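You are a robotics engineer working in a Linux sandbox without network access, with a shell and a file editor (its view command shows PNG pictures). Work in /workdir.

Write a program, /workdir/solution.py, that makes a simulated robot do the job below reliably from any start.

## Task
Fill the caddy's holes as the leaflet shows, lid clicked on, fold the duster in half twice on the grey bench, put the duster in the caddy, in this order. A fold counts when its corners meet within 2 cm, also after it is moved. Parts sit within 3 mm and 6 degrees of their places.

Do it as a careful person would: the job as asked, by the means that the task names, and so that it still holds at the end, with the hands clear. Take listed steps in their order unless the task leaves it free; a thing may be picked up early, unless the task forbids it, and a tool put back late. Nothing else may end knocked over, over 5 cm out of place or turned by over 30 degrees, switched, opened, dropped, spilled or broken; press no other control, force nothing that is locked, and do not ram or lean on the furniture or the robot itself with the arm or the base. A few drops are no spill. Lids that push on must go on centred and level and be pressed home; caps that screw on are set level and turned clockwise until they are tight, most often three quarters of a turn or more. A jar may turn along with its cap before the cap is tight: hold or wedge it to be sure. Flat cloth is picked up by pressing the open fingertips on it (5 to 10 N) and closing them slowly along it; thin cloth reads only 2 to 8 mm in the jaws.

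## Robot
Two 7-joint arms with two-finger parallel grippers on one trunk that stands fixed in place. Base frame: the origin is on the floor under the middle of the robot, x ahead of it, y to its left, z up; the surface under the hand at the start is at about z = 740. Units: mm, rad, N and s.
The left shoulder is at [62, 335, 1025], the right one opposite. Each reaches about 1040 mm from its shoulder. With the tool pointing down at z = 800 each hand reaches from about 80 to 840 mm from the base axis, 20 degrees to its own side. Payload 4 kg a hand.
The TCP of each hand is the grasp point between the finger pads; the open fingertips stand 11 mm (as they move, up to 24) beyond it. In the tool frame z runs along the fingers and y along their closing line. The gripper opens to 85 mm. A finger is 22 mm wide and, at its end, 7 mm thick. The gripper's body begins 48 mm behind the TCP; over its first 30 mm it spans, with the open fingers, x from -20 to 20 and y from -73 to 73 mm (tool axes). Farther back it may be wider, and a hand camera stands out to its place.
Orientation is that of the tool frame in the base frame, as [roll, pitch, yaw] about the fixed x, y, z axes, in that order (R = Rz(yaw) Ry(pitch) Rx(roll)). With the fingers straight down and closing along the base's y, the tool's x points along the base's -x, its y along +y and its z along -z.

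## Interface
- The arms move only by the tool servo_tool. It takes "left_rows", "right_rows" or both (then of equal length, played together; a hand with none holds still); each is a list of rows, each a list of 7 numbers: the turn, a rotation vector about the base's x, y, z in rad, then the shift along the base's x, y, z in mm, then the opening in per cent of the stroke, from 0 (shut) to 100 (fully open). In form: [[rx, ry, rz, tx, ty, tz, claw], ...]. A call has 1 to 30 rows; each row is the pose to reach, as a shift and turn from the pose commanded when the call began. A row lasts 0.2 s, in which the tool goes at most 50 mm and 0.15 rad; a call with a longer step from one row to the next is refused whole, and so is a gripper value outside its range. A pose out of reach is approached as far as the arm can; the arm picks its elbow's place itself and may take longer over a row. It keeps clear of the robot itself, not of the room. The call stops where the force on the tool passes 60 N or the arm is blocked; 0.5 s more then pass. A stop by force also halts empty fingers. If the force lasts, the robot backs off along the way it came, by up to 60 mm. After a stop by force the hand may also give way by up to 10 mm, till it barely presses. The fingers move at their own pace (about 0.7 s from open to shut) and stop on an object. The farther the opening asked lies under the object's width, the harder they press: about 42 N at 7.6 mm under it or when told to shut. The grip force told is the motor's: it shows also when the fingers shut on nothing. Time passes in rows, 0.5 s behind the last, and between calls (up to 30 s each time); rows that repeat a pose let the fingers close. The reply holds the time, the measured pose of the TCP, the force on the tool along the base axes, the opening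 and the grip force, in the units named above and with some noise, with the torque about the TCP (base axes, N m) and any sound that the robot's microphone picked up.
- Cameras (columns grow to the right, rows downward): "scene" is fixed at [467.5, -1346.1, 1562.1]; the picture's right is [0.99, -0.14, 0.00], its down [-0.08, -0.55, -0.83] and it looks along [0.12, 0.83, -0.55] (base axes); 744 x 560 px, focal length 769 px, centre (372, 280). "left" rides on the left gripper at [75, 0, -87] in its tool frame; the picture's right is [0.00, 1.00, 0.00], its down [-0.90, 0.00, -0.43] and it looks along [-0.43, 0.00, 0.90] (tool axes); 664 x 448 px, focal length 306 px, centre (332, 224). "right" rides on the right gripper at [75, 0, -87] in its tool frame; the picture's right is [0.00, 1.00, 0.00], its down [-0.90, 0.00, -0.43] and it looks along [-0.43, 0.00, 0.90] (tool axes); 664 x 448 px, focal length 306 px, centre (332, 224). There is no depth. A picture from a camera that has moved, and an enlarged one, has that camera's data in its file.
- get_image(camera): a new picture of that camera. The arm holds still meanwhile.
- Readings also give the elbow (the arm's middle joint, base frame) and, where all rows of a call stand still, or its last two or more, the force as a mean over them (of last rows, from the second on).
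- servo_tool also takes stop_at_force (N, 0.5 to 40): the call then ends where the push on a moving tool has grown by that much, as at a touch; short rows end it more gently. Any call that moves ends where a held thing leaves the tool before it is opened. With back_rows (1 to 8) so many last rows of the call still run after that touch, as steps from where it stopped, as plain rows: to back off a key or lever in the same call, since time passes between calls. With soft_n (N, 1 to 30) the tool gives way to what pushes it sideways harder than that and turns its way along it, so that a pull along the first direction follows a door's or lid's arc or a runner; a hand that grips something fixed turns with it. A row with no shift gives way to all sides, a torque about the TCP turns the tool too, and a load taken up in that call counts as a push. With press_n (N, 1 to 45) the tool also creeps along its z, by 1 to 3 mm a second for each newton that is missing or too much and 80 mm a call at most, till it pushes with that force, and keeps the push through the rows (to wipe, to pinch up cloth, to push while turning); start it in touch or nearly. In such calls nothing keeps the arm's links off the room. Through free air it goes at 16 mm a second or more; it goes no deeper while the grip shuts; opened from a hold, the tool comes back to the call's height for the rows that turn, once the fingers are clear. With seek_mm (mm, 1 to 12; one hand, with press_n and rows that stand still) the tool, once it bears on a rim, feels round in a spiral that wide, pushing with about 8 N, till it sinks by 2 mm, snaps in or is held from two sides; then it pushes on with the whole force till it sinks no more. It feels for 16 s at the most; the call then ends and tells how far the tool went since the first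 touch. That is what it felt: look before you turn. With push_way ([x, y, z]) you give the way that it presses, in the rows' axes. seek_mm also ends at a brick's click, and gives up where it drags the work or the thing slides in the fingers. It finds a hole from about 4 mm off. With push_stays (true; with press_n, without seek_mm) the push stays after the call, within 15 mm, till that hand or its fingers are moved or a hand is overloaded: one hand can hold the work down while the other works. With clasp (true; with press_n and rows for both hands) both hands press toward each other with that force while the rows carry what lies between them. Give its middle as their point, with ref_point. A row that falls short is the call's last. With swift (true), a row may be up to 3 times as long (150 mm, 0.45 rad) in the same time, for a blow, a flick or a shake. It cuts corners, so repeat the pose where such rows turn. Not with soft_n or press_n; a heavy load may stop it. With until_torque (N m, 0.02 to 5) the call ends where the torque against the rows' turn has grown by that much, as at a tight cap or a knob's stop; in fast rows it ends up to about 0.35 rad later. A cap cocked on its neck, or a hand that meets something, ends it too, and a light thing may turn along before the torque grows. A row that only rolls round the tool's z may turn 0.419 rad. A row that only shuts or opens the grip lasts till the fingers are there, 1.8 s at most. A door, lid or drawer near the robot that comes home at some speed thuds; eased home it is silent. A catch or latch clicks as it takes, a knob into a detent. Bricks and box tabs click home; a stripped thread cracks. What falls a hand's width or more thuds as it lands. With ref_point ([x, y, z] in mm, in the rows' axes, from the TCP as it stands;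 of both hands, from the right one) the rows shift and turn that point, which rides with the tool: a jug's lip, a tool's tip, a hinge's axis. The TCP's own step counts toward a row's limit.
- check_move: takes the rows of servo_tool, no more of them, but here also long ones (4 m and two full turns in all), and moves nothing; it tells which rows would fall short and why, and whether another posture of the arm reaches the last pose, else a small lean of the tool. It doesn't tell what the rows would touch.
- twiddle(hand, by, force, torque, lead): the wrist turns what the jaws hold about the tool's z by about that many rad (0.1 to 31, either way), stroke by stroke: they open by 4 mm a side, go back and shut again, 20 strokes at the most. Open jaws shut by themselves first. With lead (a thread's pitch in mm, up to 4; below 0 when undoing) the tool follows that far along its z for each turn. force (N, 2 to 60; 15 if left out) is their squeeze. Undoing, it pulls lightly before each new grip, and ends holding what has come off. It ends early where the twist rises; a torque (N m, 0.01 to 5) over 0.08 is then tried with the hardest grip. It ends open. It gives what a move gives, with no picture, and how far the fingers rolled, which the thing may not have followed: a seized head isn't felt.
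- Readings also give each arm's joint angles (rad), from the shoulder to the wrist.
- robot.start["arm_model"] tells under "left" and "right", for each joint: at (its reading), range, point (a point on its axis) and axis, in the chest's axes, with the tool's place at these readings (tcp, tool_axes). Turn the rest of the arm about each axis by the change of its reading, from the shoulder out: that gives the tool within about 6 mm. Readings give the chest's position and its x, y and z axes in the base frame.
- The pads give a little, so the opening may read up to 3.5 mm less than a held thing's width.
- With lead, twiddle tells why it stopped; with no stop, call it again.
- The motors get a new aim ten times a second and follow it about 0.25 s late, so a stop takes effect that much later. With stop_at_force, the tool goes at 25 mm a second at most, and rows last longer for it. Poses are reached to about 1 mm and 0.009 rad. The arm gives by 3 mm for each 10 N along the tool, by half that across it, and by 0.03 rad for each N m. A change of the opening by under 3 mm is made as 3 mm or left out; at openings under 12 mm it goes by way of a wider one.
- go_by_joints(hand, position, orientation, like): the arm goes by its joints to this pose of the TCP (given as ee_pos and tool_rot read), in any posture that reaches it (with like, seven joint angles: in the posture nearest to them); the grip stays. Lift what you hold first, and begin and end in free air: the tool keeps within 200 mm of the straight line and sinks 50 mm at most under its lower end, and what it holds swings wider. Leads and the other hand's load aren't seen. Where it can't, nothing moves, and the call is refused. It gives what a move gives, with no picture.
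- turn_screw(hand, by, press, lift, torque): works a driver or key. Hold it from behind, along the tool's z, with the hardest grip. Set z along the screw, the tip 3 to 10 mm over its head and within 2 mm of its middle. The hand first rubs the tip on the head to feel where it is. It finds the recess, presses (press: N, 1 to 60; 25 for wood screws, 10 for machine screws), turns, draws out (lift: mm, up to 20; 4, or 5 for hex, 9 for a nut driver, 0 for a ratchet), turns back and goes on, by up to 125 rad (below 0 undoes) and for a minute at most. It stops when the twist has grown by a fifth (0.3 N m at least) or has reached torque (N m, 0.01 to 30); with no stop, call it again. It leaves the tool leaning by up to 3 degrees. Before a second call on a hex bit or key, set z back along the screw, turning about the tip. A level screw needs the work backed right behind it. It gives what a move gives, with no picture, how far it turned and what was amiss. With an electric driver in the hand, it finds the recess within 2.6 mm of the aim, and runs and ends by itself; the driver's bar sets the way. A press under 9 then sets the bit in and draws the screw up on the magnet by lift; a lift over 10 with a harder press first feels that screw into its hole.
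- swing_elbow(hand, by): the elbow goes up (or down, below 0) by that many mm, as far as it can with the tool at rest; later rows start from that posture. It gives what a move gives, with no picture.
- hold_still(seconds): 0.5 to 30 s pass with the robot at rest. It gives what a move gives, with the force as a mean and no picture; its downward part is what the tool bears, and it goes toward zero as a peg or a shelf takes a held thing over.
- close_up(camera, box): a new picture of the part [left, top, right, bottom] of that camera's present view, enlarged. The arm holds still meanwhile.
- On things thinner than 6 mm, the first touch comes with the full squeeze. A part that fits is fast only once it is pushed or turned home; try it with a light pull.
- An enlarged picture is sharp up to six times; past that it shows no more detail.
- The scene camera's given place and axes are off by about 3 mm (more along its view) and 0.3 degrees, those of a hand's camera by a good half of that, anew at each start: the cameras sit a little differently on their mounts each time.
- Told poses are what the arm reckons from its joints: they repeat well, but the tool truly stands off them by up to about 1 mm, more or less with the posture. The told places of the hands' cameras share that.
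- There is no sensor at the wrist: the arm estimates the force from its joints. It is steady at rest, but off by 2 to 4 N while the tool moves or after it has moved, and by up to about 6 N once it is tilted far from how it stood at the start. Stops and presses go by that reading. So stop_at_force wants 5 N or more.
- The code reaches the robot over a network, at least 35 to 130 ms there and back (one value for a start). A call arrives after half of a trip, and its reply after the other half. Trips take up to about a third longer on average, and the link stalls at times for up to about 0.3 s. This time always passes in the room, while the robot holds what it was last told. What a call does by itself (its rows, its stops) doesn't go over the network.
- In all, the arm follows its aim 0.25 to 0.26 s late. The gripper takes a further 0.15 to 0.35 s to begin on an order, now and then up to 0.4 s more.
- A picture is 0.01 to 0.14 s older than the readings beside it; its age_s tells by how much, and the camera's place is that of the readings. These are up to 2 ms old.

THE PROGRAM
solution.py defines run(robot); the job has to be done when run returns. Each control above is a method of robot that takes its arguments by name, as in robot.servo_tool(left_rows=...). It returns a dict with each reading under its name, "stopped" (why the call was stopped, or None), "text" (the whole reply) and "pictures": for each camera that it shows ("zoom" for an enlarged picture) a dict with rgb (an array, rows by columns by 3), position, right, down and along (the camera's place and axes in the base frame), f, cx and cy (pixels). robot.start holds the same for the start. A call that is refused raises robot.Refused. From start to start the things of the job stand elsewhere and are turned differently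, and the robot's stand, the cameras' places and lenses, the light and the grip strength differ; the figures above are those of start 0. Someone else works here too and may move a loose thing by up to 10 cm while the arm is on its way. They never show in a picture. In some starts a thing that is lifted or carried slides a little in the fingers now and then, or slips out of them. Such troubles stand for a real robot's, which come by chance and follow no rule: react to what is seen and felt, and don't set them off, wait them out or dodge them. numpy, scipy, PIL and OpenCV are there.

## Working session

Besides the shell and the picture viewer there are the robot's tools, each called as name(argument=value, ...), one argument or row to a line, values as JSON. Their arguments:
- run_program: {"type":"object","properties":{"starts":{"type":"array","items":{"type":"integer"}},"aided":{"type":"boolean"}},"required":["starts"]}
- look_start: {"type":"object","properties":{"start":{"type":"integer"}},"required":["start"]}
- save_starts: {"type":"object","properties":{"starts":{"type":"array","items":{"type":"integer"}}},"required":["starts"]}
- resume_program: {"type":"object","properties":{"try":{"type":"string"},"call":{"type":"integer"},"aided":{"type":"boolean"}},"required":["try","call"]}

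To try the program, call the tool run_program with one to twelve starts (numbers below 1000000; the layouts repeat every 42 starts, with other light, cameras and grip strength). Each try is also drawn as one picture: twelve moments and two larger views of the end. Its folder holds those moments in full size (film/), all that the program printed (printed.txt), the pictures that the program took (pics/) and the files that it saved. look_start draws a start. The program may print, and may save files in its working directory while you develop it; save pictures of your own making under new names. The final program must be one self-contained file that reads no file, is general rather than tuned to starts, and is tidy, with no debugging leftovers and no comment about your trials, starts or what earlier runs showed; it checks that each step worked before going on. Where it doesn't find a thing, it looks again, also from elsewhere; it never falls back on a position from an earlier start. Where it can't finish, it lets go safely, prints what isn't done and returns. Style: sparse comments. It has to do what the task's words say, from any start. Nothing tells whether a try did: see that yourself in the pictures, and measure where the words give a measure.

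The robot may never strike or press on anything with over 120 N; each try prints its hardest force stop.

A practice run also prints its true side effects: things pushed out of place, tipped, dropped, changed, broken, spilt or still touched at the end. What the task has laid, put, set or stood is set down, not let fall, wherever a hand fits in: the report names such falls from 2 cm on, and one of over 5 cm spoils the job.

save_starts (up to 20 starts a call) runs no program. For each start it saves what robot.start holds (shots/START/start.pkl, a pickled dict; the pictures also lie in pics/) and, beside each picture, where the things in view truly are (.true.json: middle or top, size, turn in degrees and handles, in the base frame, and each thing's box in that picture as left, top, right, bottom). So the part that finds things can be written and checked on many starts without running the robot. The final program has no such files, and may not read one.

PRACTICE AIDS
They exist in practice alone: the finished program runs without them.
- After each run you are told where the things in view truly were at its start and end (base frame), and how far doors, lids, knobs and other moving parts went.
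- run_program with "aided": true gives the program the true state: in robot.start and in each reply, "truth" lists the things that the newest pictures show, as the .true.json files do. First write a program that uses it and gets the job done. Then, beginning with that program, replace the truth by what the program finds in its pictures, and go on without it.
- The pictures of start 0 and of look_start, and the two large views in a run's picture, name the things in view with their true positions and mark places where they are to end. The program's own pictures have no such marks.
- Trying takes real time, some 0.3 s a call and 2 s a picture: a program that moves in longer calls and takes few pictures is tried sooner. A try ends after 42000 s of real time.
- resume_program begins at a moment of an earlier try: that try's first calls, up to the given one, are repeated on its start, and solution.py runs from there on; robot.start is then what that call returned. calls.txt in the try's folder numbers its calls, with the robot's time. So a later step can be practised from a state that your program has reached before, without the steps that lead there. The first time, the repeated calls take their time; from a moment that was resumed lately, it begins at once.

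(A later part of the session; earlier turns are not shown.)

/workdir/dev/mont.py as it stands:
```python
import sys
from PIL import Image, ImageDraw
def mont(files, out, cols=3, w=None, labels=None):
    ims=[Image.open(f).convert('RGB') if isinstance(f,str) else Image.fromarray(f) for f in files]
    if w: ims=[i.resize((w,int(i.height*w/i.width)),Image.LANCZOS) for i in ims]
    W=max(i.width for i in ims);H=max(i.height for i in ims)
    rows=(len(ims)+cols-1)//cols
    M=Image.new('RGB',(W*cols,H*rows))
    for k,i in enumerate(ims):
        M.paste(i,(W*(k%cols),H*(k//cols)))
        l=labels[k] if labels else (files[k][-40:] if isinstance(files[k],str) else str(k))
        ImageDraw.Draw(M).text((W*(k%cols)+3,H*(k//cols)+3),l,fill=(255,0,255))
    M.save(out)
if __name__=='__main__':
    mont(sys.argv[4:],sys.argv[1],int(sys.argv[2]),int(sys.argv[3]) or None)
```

```bash
cd /workdir && cat src/d_parts.py
```

```text
PITCHES = (0.0, 0.2, -0.2, 0.4, -0.35, 0.6)
CAN_TOP = CADDY_FLOOR + 42
LID_SEAT = CADDY_FLOOR + 34.5
HOVER = 56.0


def grip_point(name, pose, axes):
    """Where the TCP is when it holds a part that rests in this pose."""
    width, height, depth = GRIPS[name]
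    above_ground = width / 2 if is_lying(pose[1]) else height
    depth = min(depth, (above_ground - 1.5 - 9 * abs(axes[2, 0])) / -axes[2, 2])
    return pose[0] + height * pose[1][:, 2] - (fingertip(width) - depth) * axes[:, 2]


def headroom(name, axes):
    """How far a hand rises from its grip to be clear of a part."""
    return (GRIPS[name][0] / 2 if is_lying(axes) else SIZES[name][1] - GRIPS[name][1]) + 42


def heading_of(axes):
    return bearing(across(axes[:, 1]))


def cheapest(options):
    return min(options, key=lambda option: option[0])


class Filler:
    """Puts the parts into the caddy. A hold is a part's pose in the tool frame."""

    def __init__(self, place):
        self.place, self.rig = place, place.rig
        self.hand = self.part = self.hold = self.source = self.lost_at = None
        self.fell = self.upside_down = False
        self.empty = []

    def seat(self, name):
        if name == "lid":
            return at(self.place.parts["can"][0], LID_SEAT), turn(self.place.caddy[2] * UP)
        return at(out_of(self.place.caddy, HOLES[name]), CADDY_FLOOR), turn(self.place.caddy[2] * UP)

    def stance(self, hand, name, pose, pitch, turns=None, seated=False):
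        """The cost and the tool axes of the best way to hold a part in this pose, headed by one of turns from its yaw."""
        place = self.place
        outward, yaw = bearing(pose[0] - SHOULDER[hand]), row_of(name, *pose)[2]
        balls = hand_balls(GRIPS[name][0] + (10 if seated else 22))
        parked = placed(hand_balls(STROKE), *PARK[OTHER[hand]])
        options = [(math.inf, None)]
        for swing in turns or np.arange(0, 6.28, math.pi / (2 if name == "bar" else 12)):
            axes = tool_axes(yaw + swing, pitch)
            pos = grip_point(name, pose, axes)
            effort = max(strain(hand, pos, axes), strain(hand, at(pos, 890), axes))
            if effort >= 1:
                continue
            swept = np.concatenate([placed(balls, pos + z * UP, axes) for z in (0, 25, 60)])
            room = place.clearance(swept, (name, "can") if pose[0][2] > BLOCK_TOP + 12 else (name,), parked)
            if room > 1.5:
                cost = 1.5 * effort ** 2 + 0.15 * abs(wrap(yaw + swing - outward)) + max(0, 12 - room) / 5
                options.append((cost + max(0, 10 - place.heap_distance(swept)) / 6 + 0.3 * seated * abs(math.sin(swing)), axes))
        return cheapest(options)

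    def carry_plan(self, hand, name, source, goal, seated=False, turns=None, pitches=PITCHES, tip_by=0.0):
        """The cheapest (cost, hand, axes to pick with, axes to put down with) between two poses."""
        best = (math.inf, hand, None, None)
        for pitch in pitches:
            if 3 * abs(pitch) < best[0]:
                cost, pick = self.stance(hand, name, source, pitch, turns)
                if cost < math.inf:
                    more, put = self.stance(hand, name, goal, pitch + tip_by, None if tip_by else turns, seated)
                    best = cheapest([best, (cost + more + 3 * abs(pitch), hand, pick, put)])
        return best

    def free_spots(self, name):
        """Free places on the bench that both hands get at, the best first."""
        place = self.place
        spots = lattice(np.arange(320, 700, 20), np.arange(-260, 460, 20), [BENCH_Z])
        room = place.room_on_bench(spots) + 25
        for other, (origin, _) in place.parts.items():
            if other != name:
                room = np.minimum(room, np.linalg.norm(spots[:, :2] - origin[:2], axis=1) - SIZES[other][0])
        if len(place.heap):
            room = np.minimum(room, np.linalg.norm(spots[:, None, :2] - place.heap, axis=2).min(1))
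        far = np.max([np.linalg.norm(spots[:, :2] - SHOULDER[hand][:2], axis=1) for hand in HANDS], 0)
        cost = np.maximum(far - 600, 0) / 60 + np.maximum(130 - room, 0) / 30 + np.abs(spots[:, 1]) / 400
        return spots[room > 65][np.argsort(cost[room > 65])]

    def ways_onward(self, name):
        """Plans that take a standing part to its seat, or to where the other hand gets it."""
        source, seat = self.place.parts[name], self.seat(name)
        plans = [(*self.carry_plan(hand, name, source, seat, True), None) for hand in HANDS]
        if cheapest(plans)[0] > 4:
            for spot, hand in itertools.product(self.free_spots(name)[:12:6], HANDS):
                last = "left" if seat[0][1] > 0 else "right"
                goal = spot, turn(bearing(spot - SHOULDER[last]) * UP)
                cost, *first = self.carry_plan(hand, name, source, goal)
                if cost < math.inf and norm(spot - source[0]) > 40:
                    plans.append((cost + 2 + self.carry_plan(last, name, goal, seat, True)[0], *first, goal))
        return plans

    def ways_up(self, name):
        """Plans that stand a lying part up, or lay it where that can be done."""
        source, plans = self.place.parts[name], []
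        for spot, hand in itertools.product(self.free_spots(name)[:24:8], HANDS):
            outward = bearing(spot - SHOULDER[hand])
            upright = spot, turn(outward * UP)
            laid = pose_of(resting(name, self.place.ground, True), at(spot, outward + math.pi))
            for swing, pitches, tip_by in ((math.pi, (0.9, 1.05), -math.pi / 2), (0.0, (-0.55, -0.7), math.pi / 2)):
                plans.append((*self.carry_plan(hand, name, source, upright, False, [swing], pitches, tip_by), upright))
                cost, *rest = self.carry_plan(hand, name, source, laid, False, [swing])
                plans.append((cost + 8, *rest, laid))
        return plans

    def sight(self, hand, name):
        """Looks closely at a resting part and takes its exact place."""
        place = self.place
        origin, axes = place.parts[name]
        lying, known = is_lying(axes), row_of(name, origin, axes)
        view = self.rig.peer(hand, origin + SIZES[name][1] * 0.6 * axes[:, 2], 55).without([], place.heap)
        poses = resting(name, place.ground, True) if lying else standing(origin[2])
        spin = 0.04 if lying else 0.07 * (name == "bar")
        rows = lattice(np.arange(-15, 16, 2.5), np.arange(-15, 16, 2.5), np.arange(-12, 13, 3) * spin if spin else [0])
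        row, score = search(SHAPES[name], [view], poses, known + rows, (1, 1, spin), 1.5, 0.4, 2)
        note("sight", name, row, score, row - known)
        if score > 0.27:
            place.parts[name] = pose_of(poses, row)
        return score > 0.27

    def settle(self, hand, pos, axes):
        """Takes out what is left between the hand and a pose."""
        rig = self.rig
        if norm(rig.pos(hand) - pos) > 0.35 or Rotation.from_matrix(rig.axes(hand) @ axes.T).magnitude() > 0.006:
            rig.move(hand, pos, axes, speed=40)

    def pick(self, hand, name, axes):
        place, rig = self.place, self.rig
        width, planned = GRIPS[name][0], place.parts[name]
        above = grip_point(name, planned, axes) + headroom(name, planned[1]) * UP
        place.travel(hand, above, axes, claw=min(width + 22, STROKE))
        if not self.sight(hand, name):
            raise Failed(f"the {name} is not where it was")
        pose = place.parts[name]
        axes = pose[1] @ planned[1].T @ axes
        pos = grip_point(name, pose, axes)
        rig.move(hand, at(pos, above[2] - 15), axes)
        rig.move(hand, pos, axes, speed=60, stop_at_force=12)
        if rig.pos(hand)[2] > pos[2] + 4:
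            raise Failed(f"the fingers met something at the {name}")
        self.settle(hand, pos, axes)
        rig.jaws({hand: width - 10}, 4)
        note("grip", name, rig.width(hand), rig.state[hand + "_finger_force"], rig.pos(hand) - pos)
        self.check_grip(name)
        del place.parts[name]
        self.source = pose, axes
        self.hold = rig.axes(hand).T @ (pose[0] - rig.pos(hand)) * [1, 0, 1], axes.T @ pose[1]
        rig.shift(hand, 22 * UP, speed=80)

    def holds(self, name):
        return abs(self.rig.width(self.hand) - GRIPS[name][0] + 1) < 3.5 and self.rig.claw[self.hand] < GRIPS[name][0] - 5

    def check_grip(self, name):
        if not self.holds(name):
            raise Failed(f"the {name} is not in the jaws")

    def held_pose(self, hand):
        return self.rig.pos(hand) + self.rig.axes(hand) @ self.hold[0], self.rig.axes(hand) @ self.hold[1]

    def carry(self, hand, name, origin, axes):
        """Brings the held part to a place, and sees how far it has slid along the fingers."""
        rig, shape = self.rig, SHAPES[name]
        self.check_grip(name)
        self.place.travel(hand, origin - axes @ self.hold[0], axes, load=part_balls(name, *self.hold))
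        self.check_grip(name)
        origin, own = self.held_pose(hand)
        view = rig.peer(hand, origin + SIZES[name][1] * 0.6 * own[:, 2], 50)
        slides = np.arange(-20, 24, 0.25)
        judge = shape.score if name == "brush" else shape.edge_score
        scores = judge([view], origin + np.outer(slides, axes[:, 2]), np.tile(own, (len(slides), 1, 1)), 0.7)
        slid = slides[np.argmax(scores - 0.003 * np.abs(slides))]
        note("slide", name, slid, scores.max(), true_hold(self.rig, hand, name, origin, own))
        if abs(slid) > 2:
            self.hold = self.hold[0] + [0, 0, slid], self.hold[1]

    def sight_caddy(self, hand, name, held):
        """Takes the caddy's exact place from a close view of its holes."""
        place = self.place
        view = self.rig.peer(hand, at(self.seat(name)[0], BLOCK_TOP), 95).without([held] + place.hulls())
        shape = block_shape(PARTS[PARTS.index(name):])
        hole = at(HOLES[name], 0)
        poses = standing(lambda rows: BENCH_Z + rows[:, 3], pivot=hole)
        start = np.array([*out_of(place.caddy, hole)[:2], place.caddy[2], 0])
        rows = start + lattice(np.arange(-12, 13, 3), np.arange(-12, 13, 3), (-0.04, 0, 0.04), [0])
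        row, score = search(shape, [view], poses, rows, (1, 1, 0.01, 1), 2, 0.5, 2)
        note("block", name, (row - start) * [1, 1, 57.3, 1], score, shape.edge_score([view], *poses(row[None]), 0.5))
        if score < 0.2 or shape.edge_score([view], *poses(row[None]), 0.5)[0] < 0.48 or abs(row[3]) > 5:
            raise Failed("the caddy is not where it was")
        place.set_caddy(at(pose_of(poses, row)[0], row[2]))

    def sight_can(self, hand, held):
        origin, axes = self.seat("can")
        view = self.rig.peer(hand, at(origin, CAN_TOP), 55).without([held])
        rim = Shape([(25, 0), (25, 1)]).ring(25, 0, 60, 1).spot("cream", [(8, 0, -4), (0, 12, -4), (0, -12, -4)])
        rows = at(origin, 0) + lattice(np.arange(-12, 13, 2), np.arange(-12, 13, 2), [0])
        row, score = search(rim, [view], standing(CAN_TOP), rows, (1, 1, 0), 1.2, 0.4, 1)
        note("rim", row[:2] - origin[:2], score)
        if score < 0.3:
            raise Failed("the open can is not where it was")
        self.place.parts["can"] = at(row, origin[2]), axes

    def hover_offset(self, name, axes):
        """From its target to where a held part leaves the camera a free view of it."""
        radius, height = SIZES[name]
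        ahead, eye = at(way(heading_of(axes)), 0), axes @ (CAMERA_AT - self.hold[0])
        hidden = max(radius + (radius - eye @ ahead) * (HOVER + z) / (eye[2] - z) for z in (0, height))
        return HOVER * UP - (hidden + radius + 8) * ahead

    def insert(self, hand, name, axes):
        place, rig = self.place, self.rig
        planned = place.caddy[2]
        mouth = CAN_TOP if name == "lid" else BLOCK_TOP
        self.carry(hand, name, at(self.seat(name)[0], mouth) + self.hover_offset(name, axes), axes)
        held = part_hull(name, *self.held_pose(hand), 3)
        if name == "lid":
            self.sight_can(hand, held)
        else:
            self.sight_caddy(hand, name, held)
        axes, seat = turn((place.caddy[2] - planned) * UP) @ axes, self.seat(name)
        home = seat[0] - axes @ self.hold[0]
        entry = home + (mouth - seat[0][2]) * UP
        rig.follow({hand: [(at(home, rig.pos(hand)[2]), axes), (entry + 4 * UP, axes)]}, speed=90)
        self.check_grip(name)
        self.settle(hand, entry + 4 * UP, axes)
        rig.sounds = ""
        rig.move(hand, entry - 6 * UP, axes, speed=15)
        on_rim = rig.pos(hand)[2] > entry[2] - 2.7
        note("entry", name, rig.pos(hand) - entry, rig.force(hand))
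        self.check_grip(name)
        if on_rim:
            rig.shift(hand, 3 * UP)
            self.feel_round(hand)
        elif name != "lid":
            rig.shift(hand, (home[2] - rig.pos(hand)[2]) * UP, speed=20)
        note("home", name, rig.pos(hand) - home, rig.force(hand))
        if rig.pos(hand)[2] > home[2] + 8:
            raise Failed(f"the {name} did not go into its hole")
        self.let_go(hand, name, seat)
        if name == "lid":
            self.press_lid(hand, axes)

    def feel_round(self, hand):
        self.rig.jaws({hand: self.rig.claw[hand]}, 2, press_n=8, seek_mm=4, push_way=[0, 0, -1])

    def press_lid(self, hand, axes):
        """Presses the middle of the lid with the fingertips, harder and harder till it clicks."""
        rig = self.rig
        clear = rig.pos(hand)
        corner = [-7 * np.sign(round(axes[2, 0], 1)), 0, fingertip(12)]
        touch = self.place.parts["lid"][0] + 12.5 * UP - axes @ corner
        rig.jaws({hand: 12}, 2)
        rig.move(hand, touch + 8 * UP, axes, speed=70)
        rig.move(hand, touch + 2 * UP, axes, speed=12)
        for force in (8, 15, 22, 30, 38, 45):
            if force == 15 and rig.pos(hand)[2] > touch[2] + 3.5:
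                self.feel_round(hand)
            if force <= 15 or "snap" not in rig.sounds:
                rig.jaws({hand: 12}, 2, press_n=force, push_way=[0, 0, -1])
                note("press", force, rig.pos(hand) - touch, rig.force(hand), rig.sounds)
        rig.shift(hand, 15 * UP, speed=40)
        rig.move(hand, clear, axes, claw=70)
        if "snap" not in rig.sounds:
            self.upside_down = self.fell
            raise Failed("the lid did not click on")

    def let_go(self, hand, name, pose):
        self.rig.jaws({hand: GRIPS[name][0] + 10}, 3)
        self.place.parts[name] = pose
        self.rig.shift(hand, headroom(name, pose[1]) * UP, speed=90)

    def set_down(self, hand, name, pose, axes):
        self.carry(hand, name, pose[0] + 24 * UP, axes)
        self.rig.move(hand, pose[0] - axes @ self.hold[0] - 0.5 * UP, axes, speed=25)
        self.let_go(hand, name, (pose[0], axes @ self.hold[1]))

    def turn_over(self, giver, name, spot):
        """Passes the held part to the other hand, which takes it by its other end and stands it on the spot."""
        place, rig, taker = self.place, self.rig, OTHER[giver]
        width, height, depth = GRIPS[name]
        pitch = math.asin(self.source[1][2, 0]) + math.pi / 2
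        self.carry(giver, name, at((min(spot[0], 520), 0), 930), tool_axes(-SIDE[giver] * math.pi / 2, pitch))
        axes = leaning(0.0, [0, SIDE[giver] * math.pi / 2])
        foot = fingertip(width) - depth + height
        pos = self.held_pose(giver)[0] - (foot - SIZES[name][1]) * axes[:, 2]
        place.travel(taker, pos - 90 * axes[:, 2], axes, claw=width + 20)
        rig.move(taker, pos, axes, speed=60)
        rig.jaws({taker: width - 10}, 4)
        if abs(rig.width(taker) - width) > 4:
            rig.jaws({taker: STROKE})
            rig.shift(taker, -90 * axes[:, 2])
            raise Failed(f"the {name} could not be passed from hand to hand")
        rig.jaws({giver: width + 20}, 3)
        rig.shift(giver, -90 * rig.axes(giver)[:, 2])
        self.hand, self.hold = taker, (foot * UP, tool_axes(0.0).T)
        self.source, self.upside_down = ((spot, np.eye(3)), tool_axes(0.0)), False
        place.park(giver)
        self.set_down(taker, name, *self.source)

    def ways_aside(self, name):
        """Plans that stand a part on a free spot."""
        goals = [(spot, np.eye(3)) for spot in self.free_spots(None)[:12:6]]
        return [(*self.carry_plan(hand, name, self.place.parts[name], goal), goal) for goal in goals for hand in HANDS]

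    def advance(self, name):
        """Carries a part one stage on its way, or a neighbour out of the way; tells whether the part is in its place."""
        parts = self.place.parts
        plans = [(*plan, name) for plan in (self.ways_up if is_lying(parts[name][1]) else self.ways_onward)(name)]
        for other in PARTS[PARTS.index(name) + 1:]:
            blocked = all(plan[0] == math.inf for plan in plans)
            if blocked and other in parts and not is_lying(parts[other][1]) and norm(parts[other][0] - parts[name][0]) < 110:
                plans += [(*plan, other) for plan in self.ways_aside(other)]
        cost, hand, pick, put, goal, name = cheapest(plans + [(math.inf, None, None, None, None, name)])
        note("plan", name, np.array([p[0] for p in plans]), hand, goal is None)
        if cost == math.inf:
            raise Failed(f"no hand can take the {name} to its place")
        self.hand, self.part = hand, name
        self.place.park(OTHER[hand])
        self.pick(hand, name, pick)
        if self.upside_down:
            self.turn_over(hand, name, self.free_spots(name)[0])
        elif goal is not None:
            self.set_down(hand, name, goal, put)
        else:
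            self.insert(hand, name, put)
            return True
        return False

    def recover(self, name):
        """Frees the hand after a trouble, and forgets where the part is unless it is in sight."""
        place, rig, hand = self.place, self.rig, self.hand
        if name not in place.parts:
            self.lost_at = rig.pos(hand)
        rig.shift(hand, max(0.0, 850 - rig.pos(hand)[2]) * UP, speed=60)
        if self.holds(name) and name not in place.parts:
            with contextlib.suppress(Failed):
                self.set_down(hand, name, *self.source)
        self.fell |= name not in place.parts
        if name in place.parts and not self.sight(hand, name):
            self.forget(name)
        place.seek_caddy()

    def forget(self, name):
        spot = row_of(name, *self.place.parts.pop(name))[:2]
        self.empty.append(spot)
        self.lost_at = spot if self.lost_at is None else self.lost_at

    def fit(self, name):
        self.lost_at, self.empty, self.fell, self.upside_down = None, [], False, False
        for _ in range(10):
            self.hand = None
            if name not in self.place.parts:
                self.place.seek_part(name, self.lost_at, self.empty)
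            try:
                if self.advance(name):
                    return
            except Failed as trouble:
                print(f"{trouble}; trying again")
                note("TROUBLE", trouble)
                if self.hand is None:
                    self.forget(name)
                else:
                    self.recover(self.part)
        raise Failed(f"the {name} could not be put in its place")
```

```bash
cd /workdir && cat tmp/stub_full.py; cat dev/aids.py; cat dev/load.py; cat tmp/m1.py; cat dev/mock.py
```

```text
import os; os.environ['OPENBLAS_NUM_THREADS']='1'
import sys; sys.path.insert(0,'/workdir/dev')
import load; load.load(globals())
def run(robot):
    place=restore(robot) if robot.start['clock']>1 else None
    if place is None:
        place=Workplace(Rig(robot))
        place.find_parts(place.survey())
        f=Filler(place)
        import io
        with contextlib.redirect_stdout(io.StringIO()):
            for n in PARTS:
                try: f.fit(n)
                except Failed as e: note('FAILED',e)
        for h in HANDS: place.park(h)
        checkpoint(place,'filled')
    d=Duster(place)
    for attempt in range(7):
        try:
            edge=d.fold()
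            if edge is None: continue
            checkpoint(place,'once%d'%attempt,(d.middle,edge))
            attempt=99; c=d.fold_again(edge); checkpoint(place,'twice',(d.middle,c))
            d.stow(c); place.overlook(d.middle,300); cnote(d,'END'); break
        except Failed as e: note('TROUBLE',e); d.hands.let_go(d.square[:2])
        if attempt==99: break
import time as _time, pickle as _pickle
np.set_printoptions(precision=1,suppress=True,linewidth=200)
def truth(rig,name):
    for t in rig.state.get('truth') or []:
        if t['name']==name: return t
def corners(rig):
    t=truth(rig,'duster')
    return None if t is None else np.array(t['own_corners'])
def zoom_scene(rig,p,r=250):
    v=View(rig.robot.start['pictures']['scene']) if 'scene' in rig.robot.start['pictures'] else getattr(rig,'_sv',None) or rig.look('scene')
    rig._sv=v
    c=v.project(p); s=r*v.f/norm(p-v.origin)
    return rig.look('scene',[max(0,c[0]-s*1.33),max(0,c[1]-s),min(744,c[0]+s*1.33),min(560,c[1]+s)])
def show(rig,tag):
    t=truth(rig,'duster')
    print(tag,'t=%.0f'%rig.state['clock'],'real %.0f'%(_time.time()-_T0),'w',rig.width('left'),rig.width('right'),None if t is None else (np.array(t['own_corners']).astype(int).tolist(),t['lies_open'],{k:v for k,v in t.items() if k not in('name','centre','corners','own_corners','lies_open','box')}),rig.state['stopped'] or '')
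_T0=_time.time()
_RIG=[None]
def note(*a):
    r=_RIG[0]
    s=' '.join(('%.2f'%x if isinstance(x,float) else np.array2string(x,precision=2 if abs(x).max()<20 else 1) if isinstance(x,np.ndarray) and x.size else str(x)) for x in a).replace('\n','')
    if r is None: print(s); return
    with open('notes.txt','a') as f: f.write('[%d t%.0f] %s\n'%(getattr(r,'_n',0),r.state.get('clock',0),s))
_STD=('clock','left_','right_','chest','left joints','right joints','taken')
_call0=Rig.call
def _call(self,name,**a):
    _RIG[0]=self; self._n=getattr(self,'_n',0)+1; t0=_time.time()
    try: r=_call0(self,name,**a)
    except Exception as e:
        note('REFUSED',name,str(e)[:300]); raise
    extra=' | '.join(l for l in r['text'].split('\n') if not l.startswith(_STD) and 'times; it has' not in l and not (l.startswith('hardest press') and l==getattr(self,'_hp',None)))
    for l in r['text'].split('\n'):
        if l.startswith('hardest press'): self._hp=l
    hs=[h for h in HANDS if h+'_rows' in a or a.get('hand')==h]
    with open('trace.txt','a') as f:
        f.write('%d t%.1f (%.0fs) %s %s '%(self._n,self.state['clock'],_time.time()-_T0,name,{k:(len(v) if k.endswith('_rows') and isinstance(v,list) else v) for k,v in a.items()}))
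        for h in hs:
            hd,ln=split_axes(self.axes(h)); f.write('%s %s hd%.0f lean%s w%.1f F%s J%s '%(h[0],self.pos(h),math.degrees(hd),np.round(np.degrees(ln)),self.width(h),self.force(h),np.array(self.state[h+'_joint angles'])))
        t=truth(self,'duster')
        if t and hs: f.write(' C%s'%np.array(t['own_corners']).astype(int).tolist())
        f.write(' '+extra+'\n')
    if extra and 'changed by as much as was asked' not in extra and not (extra.startswith('stops so far') and '|' not in extra): note('  >>',extra[:260])
    if 'camera' in a:
        c=a['camera']
        with open('views.pkl','ab') as f: _pickle.dump((self._n,c,(self.pos(c),self.axes(c),self.width(c),self.mount[c]) if c in HANDS else None,self.cast.get(c),{k:v for k,v in self.state.items() if k not in('pictures','text','arm_model')}),f)
    return r
Rig.call=_call
def checkpoint(place,tag,extra=None):
    r=place.rig
    _pickle.dump(dict(n=r._n,extra=extra,sig=np.r_[r.pos('left'),r.pos('right'),r.state['clock']],lens={h:__import__('types').SimpleNamespace(size=v.size,f=v.f,centre=v.centre) for h,v in r.lens.items()},claw=r.claw,mount=r.mount,cast=r.cast,place={k:v for k,v in place.__dict__.items() if k!='rig'}),open('cp_%s.pkl'%tag,'wb'))
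    note('CHECKPOINT',tag)
TN={'can':'blue polish can','lid':'can lid','stick':'white lime stick','bar':'red rouge bar','brush':'dabbing brush'}
def true_hold(rig,hand,name,origin,axes):
    t=truth(rig,TN[name])
    if not t: return ''
    d=np.array(t['centre'])-origin-SIZES[name][1]/2*axes[:,2]
    return 'TRUE(tool) %s tilt %s pitch %.1f'%(rig.axes(hand).T@d,t['tilt'],rig.axes(hand)[2,0])
def restore(robot):
    import glob
    for f in sorted(glob.glob('/workdir/runs/*/cp_*.pkl'))[::-1]:
        d=_pickle.load(open(f,'rb'))
        if 'sig' in d and abs(np.array(d['sig'])-np.r_[robot.start['left_ee_pos'],robot.start['right_ee_pos'],robot.start['clock']]).max()<2.5:
            r=Rig(robot); r.claw,r.mount,r.cast,r.lens,r._n=d['claw'],d['mount'],d['cast'],d['lens'],d['n']
            p=Workplace(r); p.__dict__.update(d['place']); p.extra=d.get('extra'); _RIG[0]=r; note('restored',f); return p
def cnote(c,tag):
    t=truth(c.rig,'duster'); k=np.array(t['own_corners'])
    note(tag,k.astype(int).tolist(),'sides',[int(norm(k[i]-k[i-1])) for i in range(4)],'open',t['lies_open'],'top',t['top_z'],'w',c.rig.width('left'),c.rig.width('right'))
def startno():
    import os,re
    return int(re.search(r'start(\d+)',os.getcwd()).group(1))

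def tipinfo(rig,t):
    k=corners(rig); d=np.linalg.norm(k[:,:2]-t[:2],axis=1); j=int(d.argmin())
    return (j,int(d[j]))
def expno():
    n=int(open('/workdir/tmp/exp').read()); open('/workdir/tmp/exp','w').write(str(n+1)); return n
import glob
G={'__name__':'sol'}
def load(g):
    for f in sorted(glob.glob('/workdir/src/*.py')):
        exec(compile(open(f).read(),f,'exec'),g)
    exec(compile(open('/workdir/dev/aids.py').read(),'aids','exec'),g)
import sys; sys.path.insert(0,'/workdir/dev')
from mock import *
import time
class FO:
    def __init__(s,p): s.points=np.array([p[:2]-[25,0]])
    def corner(s,c,w): return c[:2]
def one(s):
    t0=time.time(); p,d=setup(s); stage='fold1'; t1=time.time()-t0; b=d.brink; r=p.rig.robot; W=[]
    b.sight=lambda h,p,*a:FO(p)
    try:
        o=outline_of(rect(d.square,156,156)); d.middle=d.square[:2]
        d.hands.go({hand: d.lookout(hand, d.middle) for hand in HANDS}, STROKE)
        ch=d.choose; C=[]; d.choose=lambda *a:(C.append(ch(*a)),C[-1])[1]
        d.fold(o,d.square); stage='fold2'; W.append(r.worst); r.worst=0
        st=at(d.middle,wrap(C[0].goal[2]+math.pi/2,math.pi))
        d.hands.go({hand: d.lookout(hand, d.middle) for hand in HANDS}, STROKE)
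        d.fold_again(st,312); stage='stow'; W.append(r.worst); r.worst=0
        d.stow(np.array([b.x+100,b.y,0]),156); stage='ok'; W.append(r.worst)
    except Failed as e: stage+=' '+str(e)+' '+' | '.join([l for l in LOG if 'FAULT' in l or 'ROUTE' in l][-2:])
    X=[l[7:] for l in LOG if l.startswith('X')]
    return '%d E%d lane %d %.2f %.2f strip %s %s %s w%s %.0f/%.0fs'%(s,b.x,b.y,b.tilt,b.slant,(st-[b.x+156,b.y,0]) if W else '',X,stage,np.array(W),t1,time.time()-t0)+''.join('@  '+l for l in LOG if l.startswith('HARD') and len(sys.argv)>1)
if __name__=='__main__':
    import multiprocessing as mp
    for r in mp.Pool(2).imap(one,[int(a) for a in sys.argv[1:]] or range(42)): print('\n'.join(' '.join(l.split())[:200] for l in r.split('@')))
import os; os.environ['OPENBLAS_NUM_THREADS']='1'
import sys; sys.path.insert(0,'/workdir/dev')
import env
from env import *
LOG=[]
def _note(*a): LOG.append(' '.join('%.2f'%x if isinstance(x,float) else str(x) for x in a))
env.note=_note; env.cnote=env.zoom_scene=env.tipinfo=lambda *a:None
Rig.call=env._call0
class Mock:
    class Refused(Exception): pass
    def __init__(s):
        s.j={h:plain_posture(h,*PARK[h]) for h in HANDS}; s.w={h:85. for h in HANDS}; s.t=0; s.start=s.state(); s.worst=0; s.gap=999
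    def state(s):
        d={'stopped':None,'clock':s.t,'text':''}
        for h in HANDS:
            _,_,p,R=chain(h,s.j[h]); d.update({h+'_ee_pos':p,h+'_tool_rot':Rotation.from_matrix(R).as_euler('xyz'),h+'_width':s.w[h],h+'_ft_force':[0,0,0],h+'_joint angles':s.j[h]})
        u=unit(d['right_ee_pos']-d['left_ee_pos']); d['left_ft_force']=3*u; d['right_ft_force']=-3*u
        return d
    def servo_tool(s,**a):
        for h in HANDS:
            if h+'_rows' in a:
                _,_,p,R=chain(h,s.j[h]); rows=np.array(a[h+'_rows']); n=len(rows)
                assert np.linalg.norm(np.diff(np.r_[np.zeros((1,3)),rows[:,3:6]],axis=0),axis=1).max()<=50
                js=rehearse(h,s.j[h],[(p+r[3:6],turn(r[:3])@R) for r in rows]); s.j[h]=js[-1]; s.w[h]=max(2,rows[-1,6]*.85); w,k=max((joint_strain(np.r_[j[:5],max(abs(j[5]),.3),j[6]]),k) for k,j in enumerate(js)); s.worst=max(s.worst,w)
                mast=min(np.linalg.norm(forearm_balls(h,j)[:,:2],axis=1).min() for j in js); sing=min(abs(j[5]) for j in js)
                if w>1.35 or mast<93 or sing<0.12:
                    import traceback; st=[f'{f.name}:{f.lineno}' for f in traceback.extract_stack() if 'g_brink' in f.filename or 'h_duster' in f.filename][-2:]
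                    LOG.append(f'HARD {h[0]} {w:.1f} m{mast:.0f} s{sing:.2f} {k}/{n} {js[k]} '+' '.join(st))
        s.t+=.5+.2*n
        return s.state()
    def swing_elbow(s,hand,by): s.j[hand]=plain_posture(hand,*chain(hand,s.j[hand])[2:]); return s.state()
    def go_by_joints(s,hand,like,**k): s.j[hand]=np.array(like); return s.state()
def outline_of(poly):
    o=Outline.__new__(Outline); P=np.array(list(poly)+[poly[0]],float)[:,:2]
    if cv2.contourArea(P.astype(np.float32),True)<0: P=P[::-1]
    run=np.r_[0,np.cumsum(np.linalg.norm(np.diff(P,axis=0),axis=1))]
    o.points=np.stack([np.interp(np.arange(0,run[-1],2),run,a) for a in P.T],1)
    m=cv2.moments(o.points.astype(np.float32)); o.area=m['m00']; o.middle=np.array([m['m10'],m['m01']])/o.area; o.whole=True
    def tip(i):
        (_,b,_),(_,a,_)=o.arm(i,-4,-44),o.arm(i,4,44); ang=(bearing(b)-bearing(a))%(2*math.pi)
        return Tip(o.points[i],bearing(-a-b),ang,1+2*abs(ang-math.pi/2),i)
    o.tip=tip
    return o
def rect(f,a,b): return out_of(f,[(a,b),(-a,b),(-a,-b),(a,-b)])
def setup(s):
    p=layout(s); p.rig=Rig(Mock()); p.heap=np.array(p.box)[:,:2]; d=Duster(p); p.heap=np.zeros((0,2)); LOG.clear(); return p,d
```

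```bash
cd /workdir && cat dev/env.py | head -80; cat dev/ed.py; cat tmp/stub_scoop.py | head -120
```

```text
import sys,pickle,json,glob,os; sys.path.insert(0,'/workdir/dev')
import load; load.load(globals())
from mont import mont
from PIL import Image
def mkview(d):
    v=View.__new__(View); v.__dict__.update(d); return v
def fileview(png):
    d=json.load(open(png[:-4]+'.json')); d['rgb']=np.array(Image.open(png).convert('RGB')); return View(d)
def true_of(s):
    T={}
    for k in (s%42,s%42+42,s%42+84):
        for f in glob.glob(f'/workdir/shots/{k}/pics/*.true.json'):
            for t in json.load(open(f))['things']: T[t['name']]=t
    return T
def mkview(d,cast=None):
    return View(dict(rgb=d['rgb'],position=d['origin'],right=d['frame'][:,0],down=d['frame'][:,1],along=d['frame'][:,2],f=d['f'],cx=d['centre'][0]+.5,cy=d['centre'][1]+.5),cast)
def draw(im,v,shape,origins,axes,col=(0,255,0),k=1):
    p,t,seen=shape.outline(v,origins,axes)
    for q in v.project(p[0][seen[0]]):
        if abs(q).max()<5000: cv2.circle(im,tuple(np.round(((q+.5)*k-.5)*16).astype(int).tolist()),16,col,-1,cv2.LINE_AA,4)
    return im
def runviews(run):
    out={}
    with open(f'/workdir/runs/{run}/views.pkl','rb') as f:
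        while True:
            try: r=pickle.load(f)
            except EOFError: break
            out[r[0]]=r
    return out
def runfile(run,n):
    fs=sorted(f for f in glob.glob(f'/workdir/runs/{run}/pics/*.png') if not os.path.basename(f).startswith('000_'))
    fs.sort(key=lambda f:int(os.path.basename(f).split('_')[0]))
    ks=sorted(runviews(run)); return fs[len(fs)-len(ks)+ks.index(n)]
def runview(run,n):
    r=runviews(run)[n]; f=runfile(run,n)
    d=json.load(open(f[:-4]+'.json')); d['rgb']=np.array(Image.open(f).convert('RGB')); v=View(d,r[3])
    if r[2]: v.ride(*r[2])
    v.state=r[4]; v.cam=r[1]; v.hand=r[2]
    return v
def sheet(ims,cols,w=500,out='/workdir/tmp/a.png'):
    h=int(w*ims[0].shape[0]/ims[0].shape[1]); ims=[cv2.resize(np.ascontiguousarray(i),(w,h),interpolation=cv2.INTER_AREA) for i in ims]
    ims+= [0*ims[0]]*(-len(ims)%cols)
    Image.fromarray(np.vstack([np.hstack(ims[i:i+cols]) for i in range(0,len(ims),cols)])).save(out)
def layout(s):
    b,c,l,d,parts,box=pickle.load(open('/workdir/tmp/layouts.pkl','rb'))[s%42]
    p=Workplace(None); p.bench,p.caddy,p.leaflet=b,c,l; p.duster=d; p.start_parts=parts; p.box=box
    p.parts={n:(at(out_of(c,HOLES[n]),CADDY_FLOOR),np.eye(3)) for n in HOLES}
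    return p
def plan_im(p,polys=(),label=''):
    im=np.full((200,300,3),255,np.uint8); f=lambda q:np.c_[160-np.array(q)[:,1]/6.2,195-np.array(q)[:,0]/6.2].astype(np.int32)
    R=lambda fr,a,b,c=None:out_of(fr,[(a,b),(-a,b),(-a,-b if c is None else c),(a,-b if c is None else c)])
    cv2.polylines(im,[f(R(p.bench,360,620))],True,(0,0,0)); cv2.fillPoly(im,[f(R(p.caddy,113,155))],(200,150,90)); cv2.fillPoly(im,[f(R(p.caddy,113,-71,-155))],(130,60,30)); cv2.fillPoly(im,[f(R(p.leaflet,210,100))],(150,150,255))
    cv2.fillPoly(im,[f(p.box)],(240,220,0))
    for q in f(list(p.start_parts.values())): cv2.circle(im,tuple(q.tolist()),3,(0,0,200),-1)
    for h in HANDS: cv2.circle(im,tuple(f([SHOULDER[h]])[0].tolist()),int(712/6.2),(0,180,0))
    for q in polys: cv2.polylines(im,[f(q)],True,(255,0,0))
    cv2.putText(im,label,(2,12),0,0.45,(255,0,255)); return im
def looks(run,cams=('left',),r=260,mark=True):
    ims=[]
    for n,rec in sorted(runviews(run).items()):
        if rec[1] not in cams: continue
        v=runview(run,n); t=[t for t in v.state.get('truth') or [] if t['name']=='duster']
        if rec[1]=='scene':
            h=v.rgb.shape[0]; im=cv2.resize(v.rgb[:,(v.rgb.shape[1]-h)//2:][:,:h],(520,520))
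        else:
            y=v.yellow()
            if y.sum()<800 or v.origin[2]<1000 or v.f>345: continue
            c=v.on_level(np.argwhere(y).mean(0)[::-1],742) if not t else t[0]['centre']
            s=np.linspace(r,-r,520); P=at(c,742)+np.dstack([*np.meshgrid(s,s,indexing='ij'),np.zeros((520,520))])
            im=cv2.remap(v.rgb,v.project(P).astype(np.float32),None,cv2.INTER_CUBIC)
            if t and mark:
                for i,k in enumerate(t[0]['own_corners']):
                    q=v.on_level(v.project(np.array(k)),742); cv2.circle(im,(int(260-(q[1]-c[1])*260/r),int(260-(q[0]-c[0])*260/r)),4,[(255,0,0),(0,160,0),(0,0,255),(255,255,255)][i],-1)
        cv2.putText(im,'%s %d'%(run,n),(4,22),0,0.7,(255,0,255),2); ims.append(im)
    return ims
def sub(f,a,b,n=1):
    import glob
    if len(f)==1: f=glob.glob('/workdir/src/%s_*.py'%f)[0]
    s=open(f).read(); assert a in s,(f,a); open(f,'w').write(s.replace(a,b,n))
def between(f,a,b,new):
    import glob
    if len(f)==1: f=glob.glob('/workdir/src/%s_*.py'%f)[0]
    s=open(f).read(); i=s.index(a); j=s.index(b,i) if b else len(s); open(f,'w').write(s[:i]+new+s[j:])
import os; os.environ['OPENBLAS_NUM_THREADS']='1'
import sys; sys.path.insert(0,'/workdir/dev')
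import load; load.load(globals())
def run(robot):
    place=restore(robot); d=Duster(place); d.middle,line=place.extra; h,rig=d.hands,d.rig
    rig._sv=View(__import__('pickle').load(open('/workdir/shots/%d/start.pkl'%(startno()%42),'rb'))['pictures']['scene'])
    def P(tag): print(tag,rig.width('left'),rig.width('right'),str(corners(rig).astype(int).tolist()).replace(' ',''))
    def Z(p,r=110): zoom_scene(rig,p,r); P('z')
    def pose(xy,z,head,pitch,w=3): return tip_pose(at(xy,740+z),tool_axes(head,pitch),w)
    e=expno(); away=(np.array([170.,-760,950]),tool_axes(-0.8))
    tau,depth,back,hr,rise=[(0.5,14,-0.6,22,15),(0.38,18,-0.25,28,18),(0.5,24,-0.6,20,22)][e]
    E=315.; over=22+(depth-14)/2; Y={'left':82.,'right':-42.}; X=dict.fromkeys(HANDS,0.)
    ax=lambda hd,t:leaning(SIDE[hd]*math.pi/2,np.array([t,0]))
    def jaw(hd,x,z,t,w):
        a=ax(hd,t); n=np.array([-math.cos(t),0,-math.sin(t)])
        return np.array([X[hd]+x,Y[hd],740+z])-w/2*n-fingertip(w)*a[:,2],a
    def go(*st,w,sp=60,**o): rig.follow({hd:[jaw(hd,*s,max(w,2)) for s in st] for hd in HANDS},dict.fromkeys(HANDS,w),sp,**o)
    def look(hs=HANDS): [rig.peer(hd,h.tip(hd),50) for hd in hs]
    def sight(x,yaw,z):
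        out={}
        for hd in HANDS:
            c=np.array([x,Y[hd]+14*SIDE[hd],SIDE[hd]*yaw]); v=rig.peer(hd,at(c,z),70)
            out[hd]=Outline([v],c[:2],z,least=300).corner(c,40).point
        print(out); return out
    go((420,60,0.15),w=4,sp=185); go((420,8,0.15),w=4); go((420,3,0.15),w=4,sp=14)
    PR={**PRESS,'press_n':5}; rig.jaws(dict.fromkeys(HANDS,4),1,**PR)
    h.stroke({hd:np.array([E-over-363,0]) for hd in HANDS},4,8,**PR); h.lift(HANDS,130); P('dragged')
    W=min(84,(depth+18)/math.sin(tau))
    for hd in HANDS: q=jaw(hd,E-over-10,120,tau,W); rig.unwind(hd,*q,backhand_posture(hd,*q,0.3))
    go((E-over-15,25,tau),w=W,sp=100)
    for hd,c in sight(E-over,2.36,736).items(): X[hd],Y[hd]=c[0]+depth*math.sin(tau),c[1]-14*SIDE[hd]
    lo=-depth*math.cos(tau)
    go((-14,lo-8,tau),(-2,lo-14,tau),w=W); go((0,lo-5,tau),(2+rise/10,lo+rise,tau),w=W,sp=25); look(); P('up')
    n=int(W/3.3); ws=[*np.linspace(W,0,n+1)[1:],0,0,0]; lag=np.interp(np.arange(len(ws))-0.5,[0,n],[W,0])
    rig.play({hd:[(*jaw(hd,2+rise/10+max(0,5-l/2),lo+rise+max(0,3-l/4),tau,max(l,2)),w) for w,l in zip(ws,lag)] for hd in HANDS}); look(); P('shut')
    X=dict.fromkeys(HANDS,0.); s=(Y['left']-Y['right'])/2; Y={hd:20+s*SIDE[hd] for hd in HANDS}
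    go((E-5,80,0.3),(E-5,165,0.1),(E+60,150,0),w=0,sp=90); P('high')
    far=sight(corners(rig)[:,0].max(),0.78,741)
    for hd,c in far.items(): X[hd],Y[hd]=c[0]-depth-8,far['right'][1]+14+s+s*SIDE[hd]
    go((-65,110,back/2),(-20,55,back),(0,hr,back),w=0,sp=70); look(); Z(np.array([X['right']-50,0,760]),100)
    X={hd:x-1 for hd,x in X.items()}
    rig.follow({hd:[(rig.pos(hd)+[u,0,z],None) for u,z in ((0,0),(0,0),(0,1),(3,4),(depth+15,4),(depth+20,70))] for hd in HANDS},dict.fromkeys(HANDS,26),40); look(); Z(np.array([X['right']-50,0,760]),100)
    checkpoint(place,'twice',(np.array([X['right']-55,20]),line))
```

```bash
cd /workdir && time python3 tmp/m1.py 1 2 7 9 10 17 24 31 36
```

```text
1 E215 lane 0 0.40 -0.00 strip [20. 0. 0.] ['72 1.12', '1.59 right -0.30 [-0.5 0.9] 1.00'] ok w[0.9 1.6 1.4] 0/1s
HARD l 1.6 m105 s0.59 10/15 [ 0.4 0.1 -0.8 2.1 -3. -0.9 0.2] turn_over:143 go:50
HARD r 1.6 m105 s0.59 10/15 [ 0.4 0.1 -0.8 2.1 -3. -0.9 0.2] turn_over:143 go:50
HARD l 1.6 m270 s0.88 11/15 [ 0.1 1. -0.7 1.5 -3. -1.3 0.8] lay_on:156 go:50
HARD r 1.6 m270 s0.88 11/15 [ 0.1 1. -0.7 1.5 -3. -1.3 0.8] lay_on:156 go:50
HARD l 1.6 m492 s1.27 17/18 [ 0.1 1. -0.7 1.3 -3. -1.5 0.8] fold_again:184 lay_on:157
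HARD r 1.6 m492 s1.27 17/18 [ 0.1 1. -0.7 1.3 -3. -1.5 0.8] fold_again:184 lay_on:157
HARD l 1.6 m387 s0.87 0/8 [ 0.1 1. -0.7 1.3 -3. -1.5 0.8] fold_again:180 side_by_side:78
HARD r 1.6 m387 s0.87 0/8 [ 0.1 1. -0.7 1.3 -3. -1.5 0.8] fold_again:180 side_by_side:78
HARD l 1.4 m175 s0.60 9/10 [-0.4 0.3 -0.9 2. -2.8 -0.9 0.9] stow:213 side_by_side:78
HARD r 1.4 m175 s0.61 9/10 [-0.4 0.3 -0.9 2. -2.8 -0.9 0.9] stow:213 side_by_side:78
HARD r 0.7 m318 s0.03 27/28 [ 0.6 0.6 0.3 2.4 -0.6 -0.2 -2.3] stow:226
HARD r 0.8 m182 s0.02 7/17 [ 0.8 0.6 0.5 2.4 -0.7 -0.2 -2.3] stow:227
2 E465 lane 0 0.50 -0.00 strip [20. 0. 0.] ['72 1.57', '0.30 right -0.00 [1. 0.] 1.00'] ok w[0.4 1.3 1.2] 0/1s
7 E265 lane 0 0.40 -0.00 strip [20. 0. 0.] ['84 0.00', '0.78 right 0.10 [-1. -0.3] 1.00'] ok w[0.5 1.5 1.3] 0/1s
HARD l 1.5 m148 s0.57 10/15 [ 0.3 0.2 -0.8 2.1 -2.9 -0.9 0.3] turn_over:143 go:50
HARD r 1.5 m148 s0.57 10/15 [ 0.3 0.2 -0.8 2.1 -2.9 -0.9 0.3] turn_over:143 go:50
HARD l 1.5 m314 s0.93 11/15 [ 0.1 1.1 -0.7 1.3 -2.9 -1.4 0.8] lay_on:156 go:50
HARD r 1.5 m314 s0.93 11/15 [ 0.1 1.1 -0.7 1.3 -2.9 -1.4 0.8] lay_on:156 go:50
HARD l 1.5 m508 s1.42 17/18 [ 0.1 1.1 -0.7 1.1 -2.9 -1.7 0.8] fold_again:184 lay_on:157
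HARD r 1.5 m508 s1.42 17/18 [ 0.1 1.1 -0.7 1.1 -2.9 -1.7 0.8] fold_again:184 lay_on:157
HARD l 1.5 m395 s0.88 0/8 [ 0.1 1.1 -0.7 1.1 -2.9 -1.7 0.8] fold_again:180 side_by_side:78
HARD r 1.5 m395 s0.88 0/8 [ 0.1 1.1 -0.7 1.1 -2.9 -1.7 0.8] fold_again:180 side_by_side:78
HARD r 0.6 m500 s0.05 26/28 [-0.5 0.6 -0.2 2.1 0.3 0.3 -1.2] stow:226
9 E215 lane 0 0.40 -0.00 strip [20. 0. 0.] ['84 0.30', '1.44 right -0.30 [-1. -0.] 1.00'] ok w[0.5 1.6 1.4] 0/1s
HARD l 1.6 m105 s0.59 10/15 [ 0.4 0.1 -0.8 2.1 -3. -0.9 0.2] turn_over:143 go:50
HARD r 1.6 m105 s0.59 10/15 [ 0.4 0.1 -0.8 2.1 -3. -0.9 0.2] turn_over:143 go:50
HARD l 1.6 m270 s0.88 11/15 [ 0.1 1. -0.7 1.5 -3. -1.3 0.8] lay_on:156 go:50
HARD r 1.6 m270 s0.88 11/15 [ 0.1 1. -0.7 1.5 -3. -1.3 0.8] lay_on:156 go:50
HARD l 1.6 m492 s1.27 17/18 [ 0.1 1. -0.7 1.3 -3. -1.5 0.8] fold_again:184 lay_on:157
HARD r 1.6 m492 s1.27 17/18 [ 0.1 1. -0.7 1.3 -3. -1.5 0.8] fold_again:184 lay_on:157
HARD l 1.6 m387 s0.87 0/8 [ 0.1 1. -0.7 1.3 -3. -1.5 0.8] fold_again:180 side_by_side:78
HARD r 1.6 m387 s0.87 0/8 [ 0.1 1. -0.7 1.3 -3. -1.5 0.8] fold_again:180 side_by_side:78
HARD l 1.4 m175 s0.60 9/10 [-0.4 0.3 -0.9 2. -2.8 -0.9 0.9] stow:213 side_by_side:78
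HARD r 1.4 m175 s0.61 9/10 [-0.4 0.3 -0.9 2. -2.8 -0.9 0.9] stow:213 side_by_side:78
HARD r 0.6 m477 s0.01 27/28 [-0.6 0.7 -0.7 2.4 -0.5 -0.2 -0.9] stow:226
HARD r 1.1 m470 s0.01 7/17 [-0.7 0.7 -0.8 2.4 -0.5 -0.2 -0.9] stow:227
10 E315 lane 0 0.45 -0.00 strip [20. 0. 0.] ['72 0.00', '0.30 right -0.00 [ 1. -0.1] 1.00'] ok w[0.5 1.4 1.6] 0/1s
HARD l 1.4 m183 s0.56 10/15 [ 0.2 0.3 -0.9 2. -2.8 -1. 0.4] turn_over:143 go:50
HARD r 1.4 m183 s0.56 10/15 [ 0.2 0.3 -0.9 2. -2.8 -1. 0.4] turn_over:143 go:50
HARD l 1.4 m357 s1.00 11/15 [ 0.1 1.1 -0.7 1.1 -2.8 -1.6 0.8] lay_on:156 go:50
HARD r 1.4 m357 s1.00 11/15 [ 0.1 1.1 -0.7 1.1 -2.8 -1.6 0.8] lay_on:156 go:50
HARD l 1.4 m513 s1.57 17/18 [ 0.2 1.2 -0.7 0.8 -2.8 -1.8 0.9] fold_again:184 lay_on:157
HARD r 1.4 m513 s1.57 17/18 [ 0.2 1.2 -0.7 0.8 -2.8 -1.8 0.9] fold_again:184 lay_on:157
HARD l 1.4 m401 s0.89 0/8 [ 0.2 1.2 -0.7 0.8 -2.8 -1.8 0.9] fold_again:180 side_by_side:78
HARD r 1.4 m401 s0.89 0/8 [ 0.2 1.2 -0.7 0.8 -2.8 -1.8 0.9] fold_again:180 side_by_side:78
HARD r 1.6 m623 s1.54 16/17 [-0.2 1.3 -0.7 0.2 0.7 1.9 1.6] stow:227
17 E315 lane 0 0.45 -0.00 strip [20. 0. 0.] ['72 0.00', '0.20 right -0.00 [ 1. -0.] 1.00'] ok w[1. 1.4 1.6] 0/1s
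HARD l 1.4 m183 s0.56 10/15 [ 0.2 0.3 -0.9 2. -2.8 -1. 0.4] turn_over:143 go:50
HARD r 1.4 m183 s0.56 10/15 [ 0.2 0.3 -0.9 2. -2.8 -1. 0.4] turn_over:143 go:50
HARD l 1.4 m357 s1.00 11/15 [ 0.1 1.1 -0.7 1.1 -2.8 -1.6 0.8] lay_on:156 go:50
HARD r 1.4 m357 s1.00 11/15 [ 0.1 1.1 -0.7 1.1 -2.8 -1.6 0.8] lay_on:156 go:50
HARD l 1.4 m513 s1.57 17/18 [ 0.2 1.2 -0.7 0.8 -2.8 -1.8 0.9] fold_again:184 lay_on:157
HARD r 1.4 m513 s1.57 17/18 [ 0.2 1.2 -0.7 0.8 -2.8 -1.8 0.9] fold_again:184 lay_on:157
HARD l 1.4 m401 s0.89 0/8 [ 0.2 1.2 -0.7 0.8 -2.8 -1.8 0.9] fold_again:180 side_by_side:78
HARD r 1.4 m401 s0.89 0/8 [ 0.2 1.2 -0.7 0.8 -2.8 -1.8 0.9] fold_again:180 side_by_side:78
HARD r 1.6 m587 s1.62 16/17 [-0.1 1.3 -0.7 0.2 0.7 2. 1.4] stow:227
24 E365 lane 100 0.50 0.25 strip [20. 60. 0.] ['72 0.00', '0.31 right -0.00 [1. 0.1] 1.00'] ok w[0.8 1.4 1.2] 0/1s
HARD r 0.6 m183 s0.10 2/4 [ 1.2 0.6 0.2 2.2 -1.3 -0.1 -1.3] turn_over:134 go:50
HARD r 0.6 m128 s0.08 3/15 [ 1.4 0.6 0.6 2.2 -1.2 0.2 -1.3] turn_over:143 go:50
HARD l 1.4 m516 s1.78 17/18 [ 0.2 1.3 -0.7 0.6 -2.5 -2. 1.1] fold_again:184 lay_on:157
HARD l 1.4 m415 s0.92 0/10 [ 0.2 1.3 -0.7 0.6 -2.5 -2. 1.1] fold_again:180 side_by_side:78
31 E265 lane 50 0.40 0.15 strip [20. 0. 0.] ['72 1.27', '0.88 right -0.00 [ 0.9 -0.5] 1.00'] ok w[0.9 1.8 1.3] 0/1s
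HARD l 1.4 m150 s0.75 10/15 [ 0.2 0.2 -0.9 2.1 -2.8 -1.1 0.2] turn_over:143 go:50
HARD r 1.7 m149 s0.24 10/15 [ 0.5 0.2 -0.6 2.1 -3. -0.8 0.4] turn_over:143 go:50
HARD r 1.8 m307 s0.77 11/15 [ 0.2 1. -0.6 1.3 -3.1 -1.3 0.9] lay_on:156 go:50
HARD r 1.8 m492 s1.30 17/18 [ 0.2 1. -0.6 1.1 -3.1 -1.5 0.9] fold_again:184 lay_on:157
HARD r 1.8 m374 s0.86 0/9 [ 0.2 1. -0.6 1.1 -3.1 -1.5 0.9] fold_again:180 side_by_side:78
36 E315 lane -50 0.50 -0.15 strip [20. 0. 0.] ['84 0.00', '0.12 left -0.00 [1. 0.1] -1.00'] ok w[1. 1.7 1.3] 0/1s
HARD l 1.6 m173 s0.21 10/15 [ 0.3 0.3 -0.7 2. -3. -0.8 0.5] turn_over:143 go:50
HARD l 1.7 m347 s0.83 11/15 [ 0.2 1.1 -0.6 1.1 -3.1 -1.4 0.9] lay_on:156 go:50
HARD l 1.7 m503 s1.45 17/18 [ 0.2 1.2 -0.6 0.8 -3. -1.7 0.9] fold_again:184 lay_on:157
HARD l 1.7 m380 s0.87 0/9 [ 0.2 1.2 -0.6 0.8 -3. -1.7 0.9] fold_again:180 side_by_side:78
real	0m5.907s
user	0m10.423s
sys	0m0.096s
```

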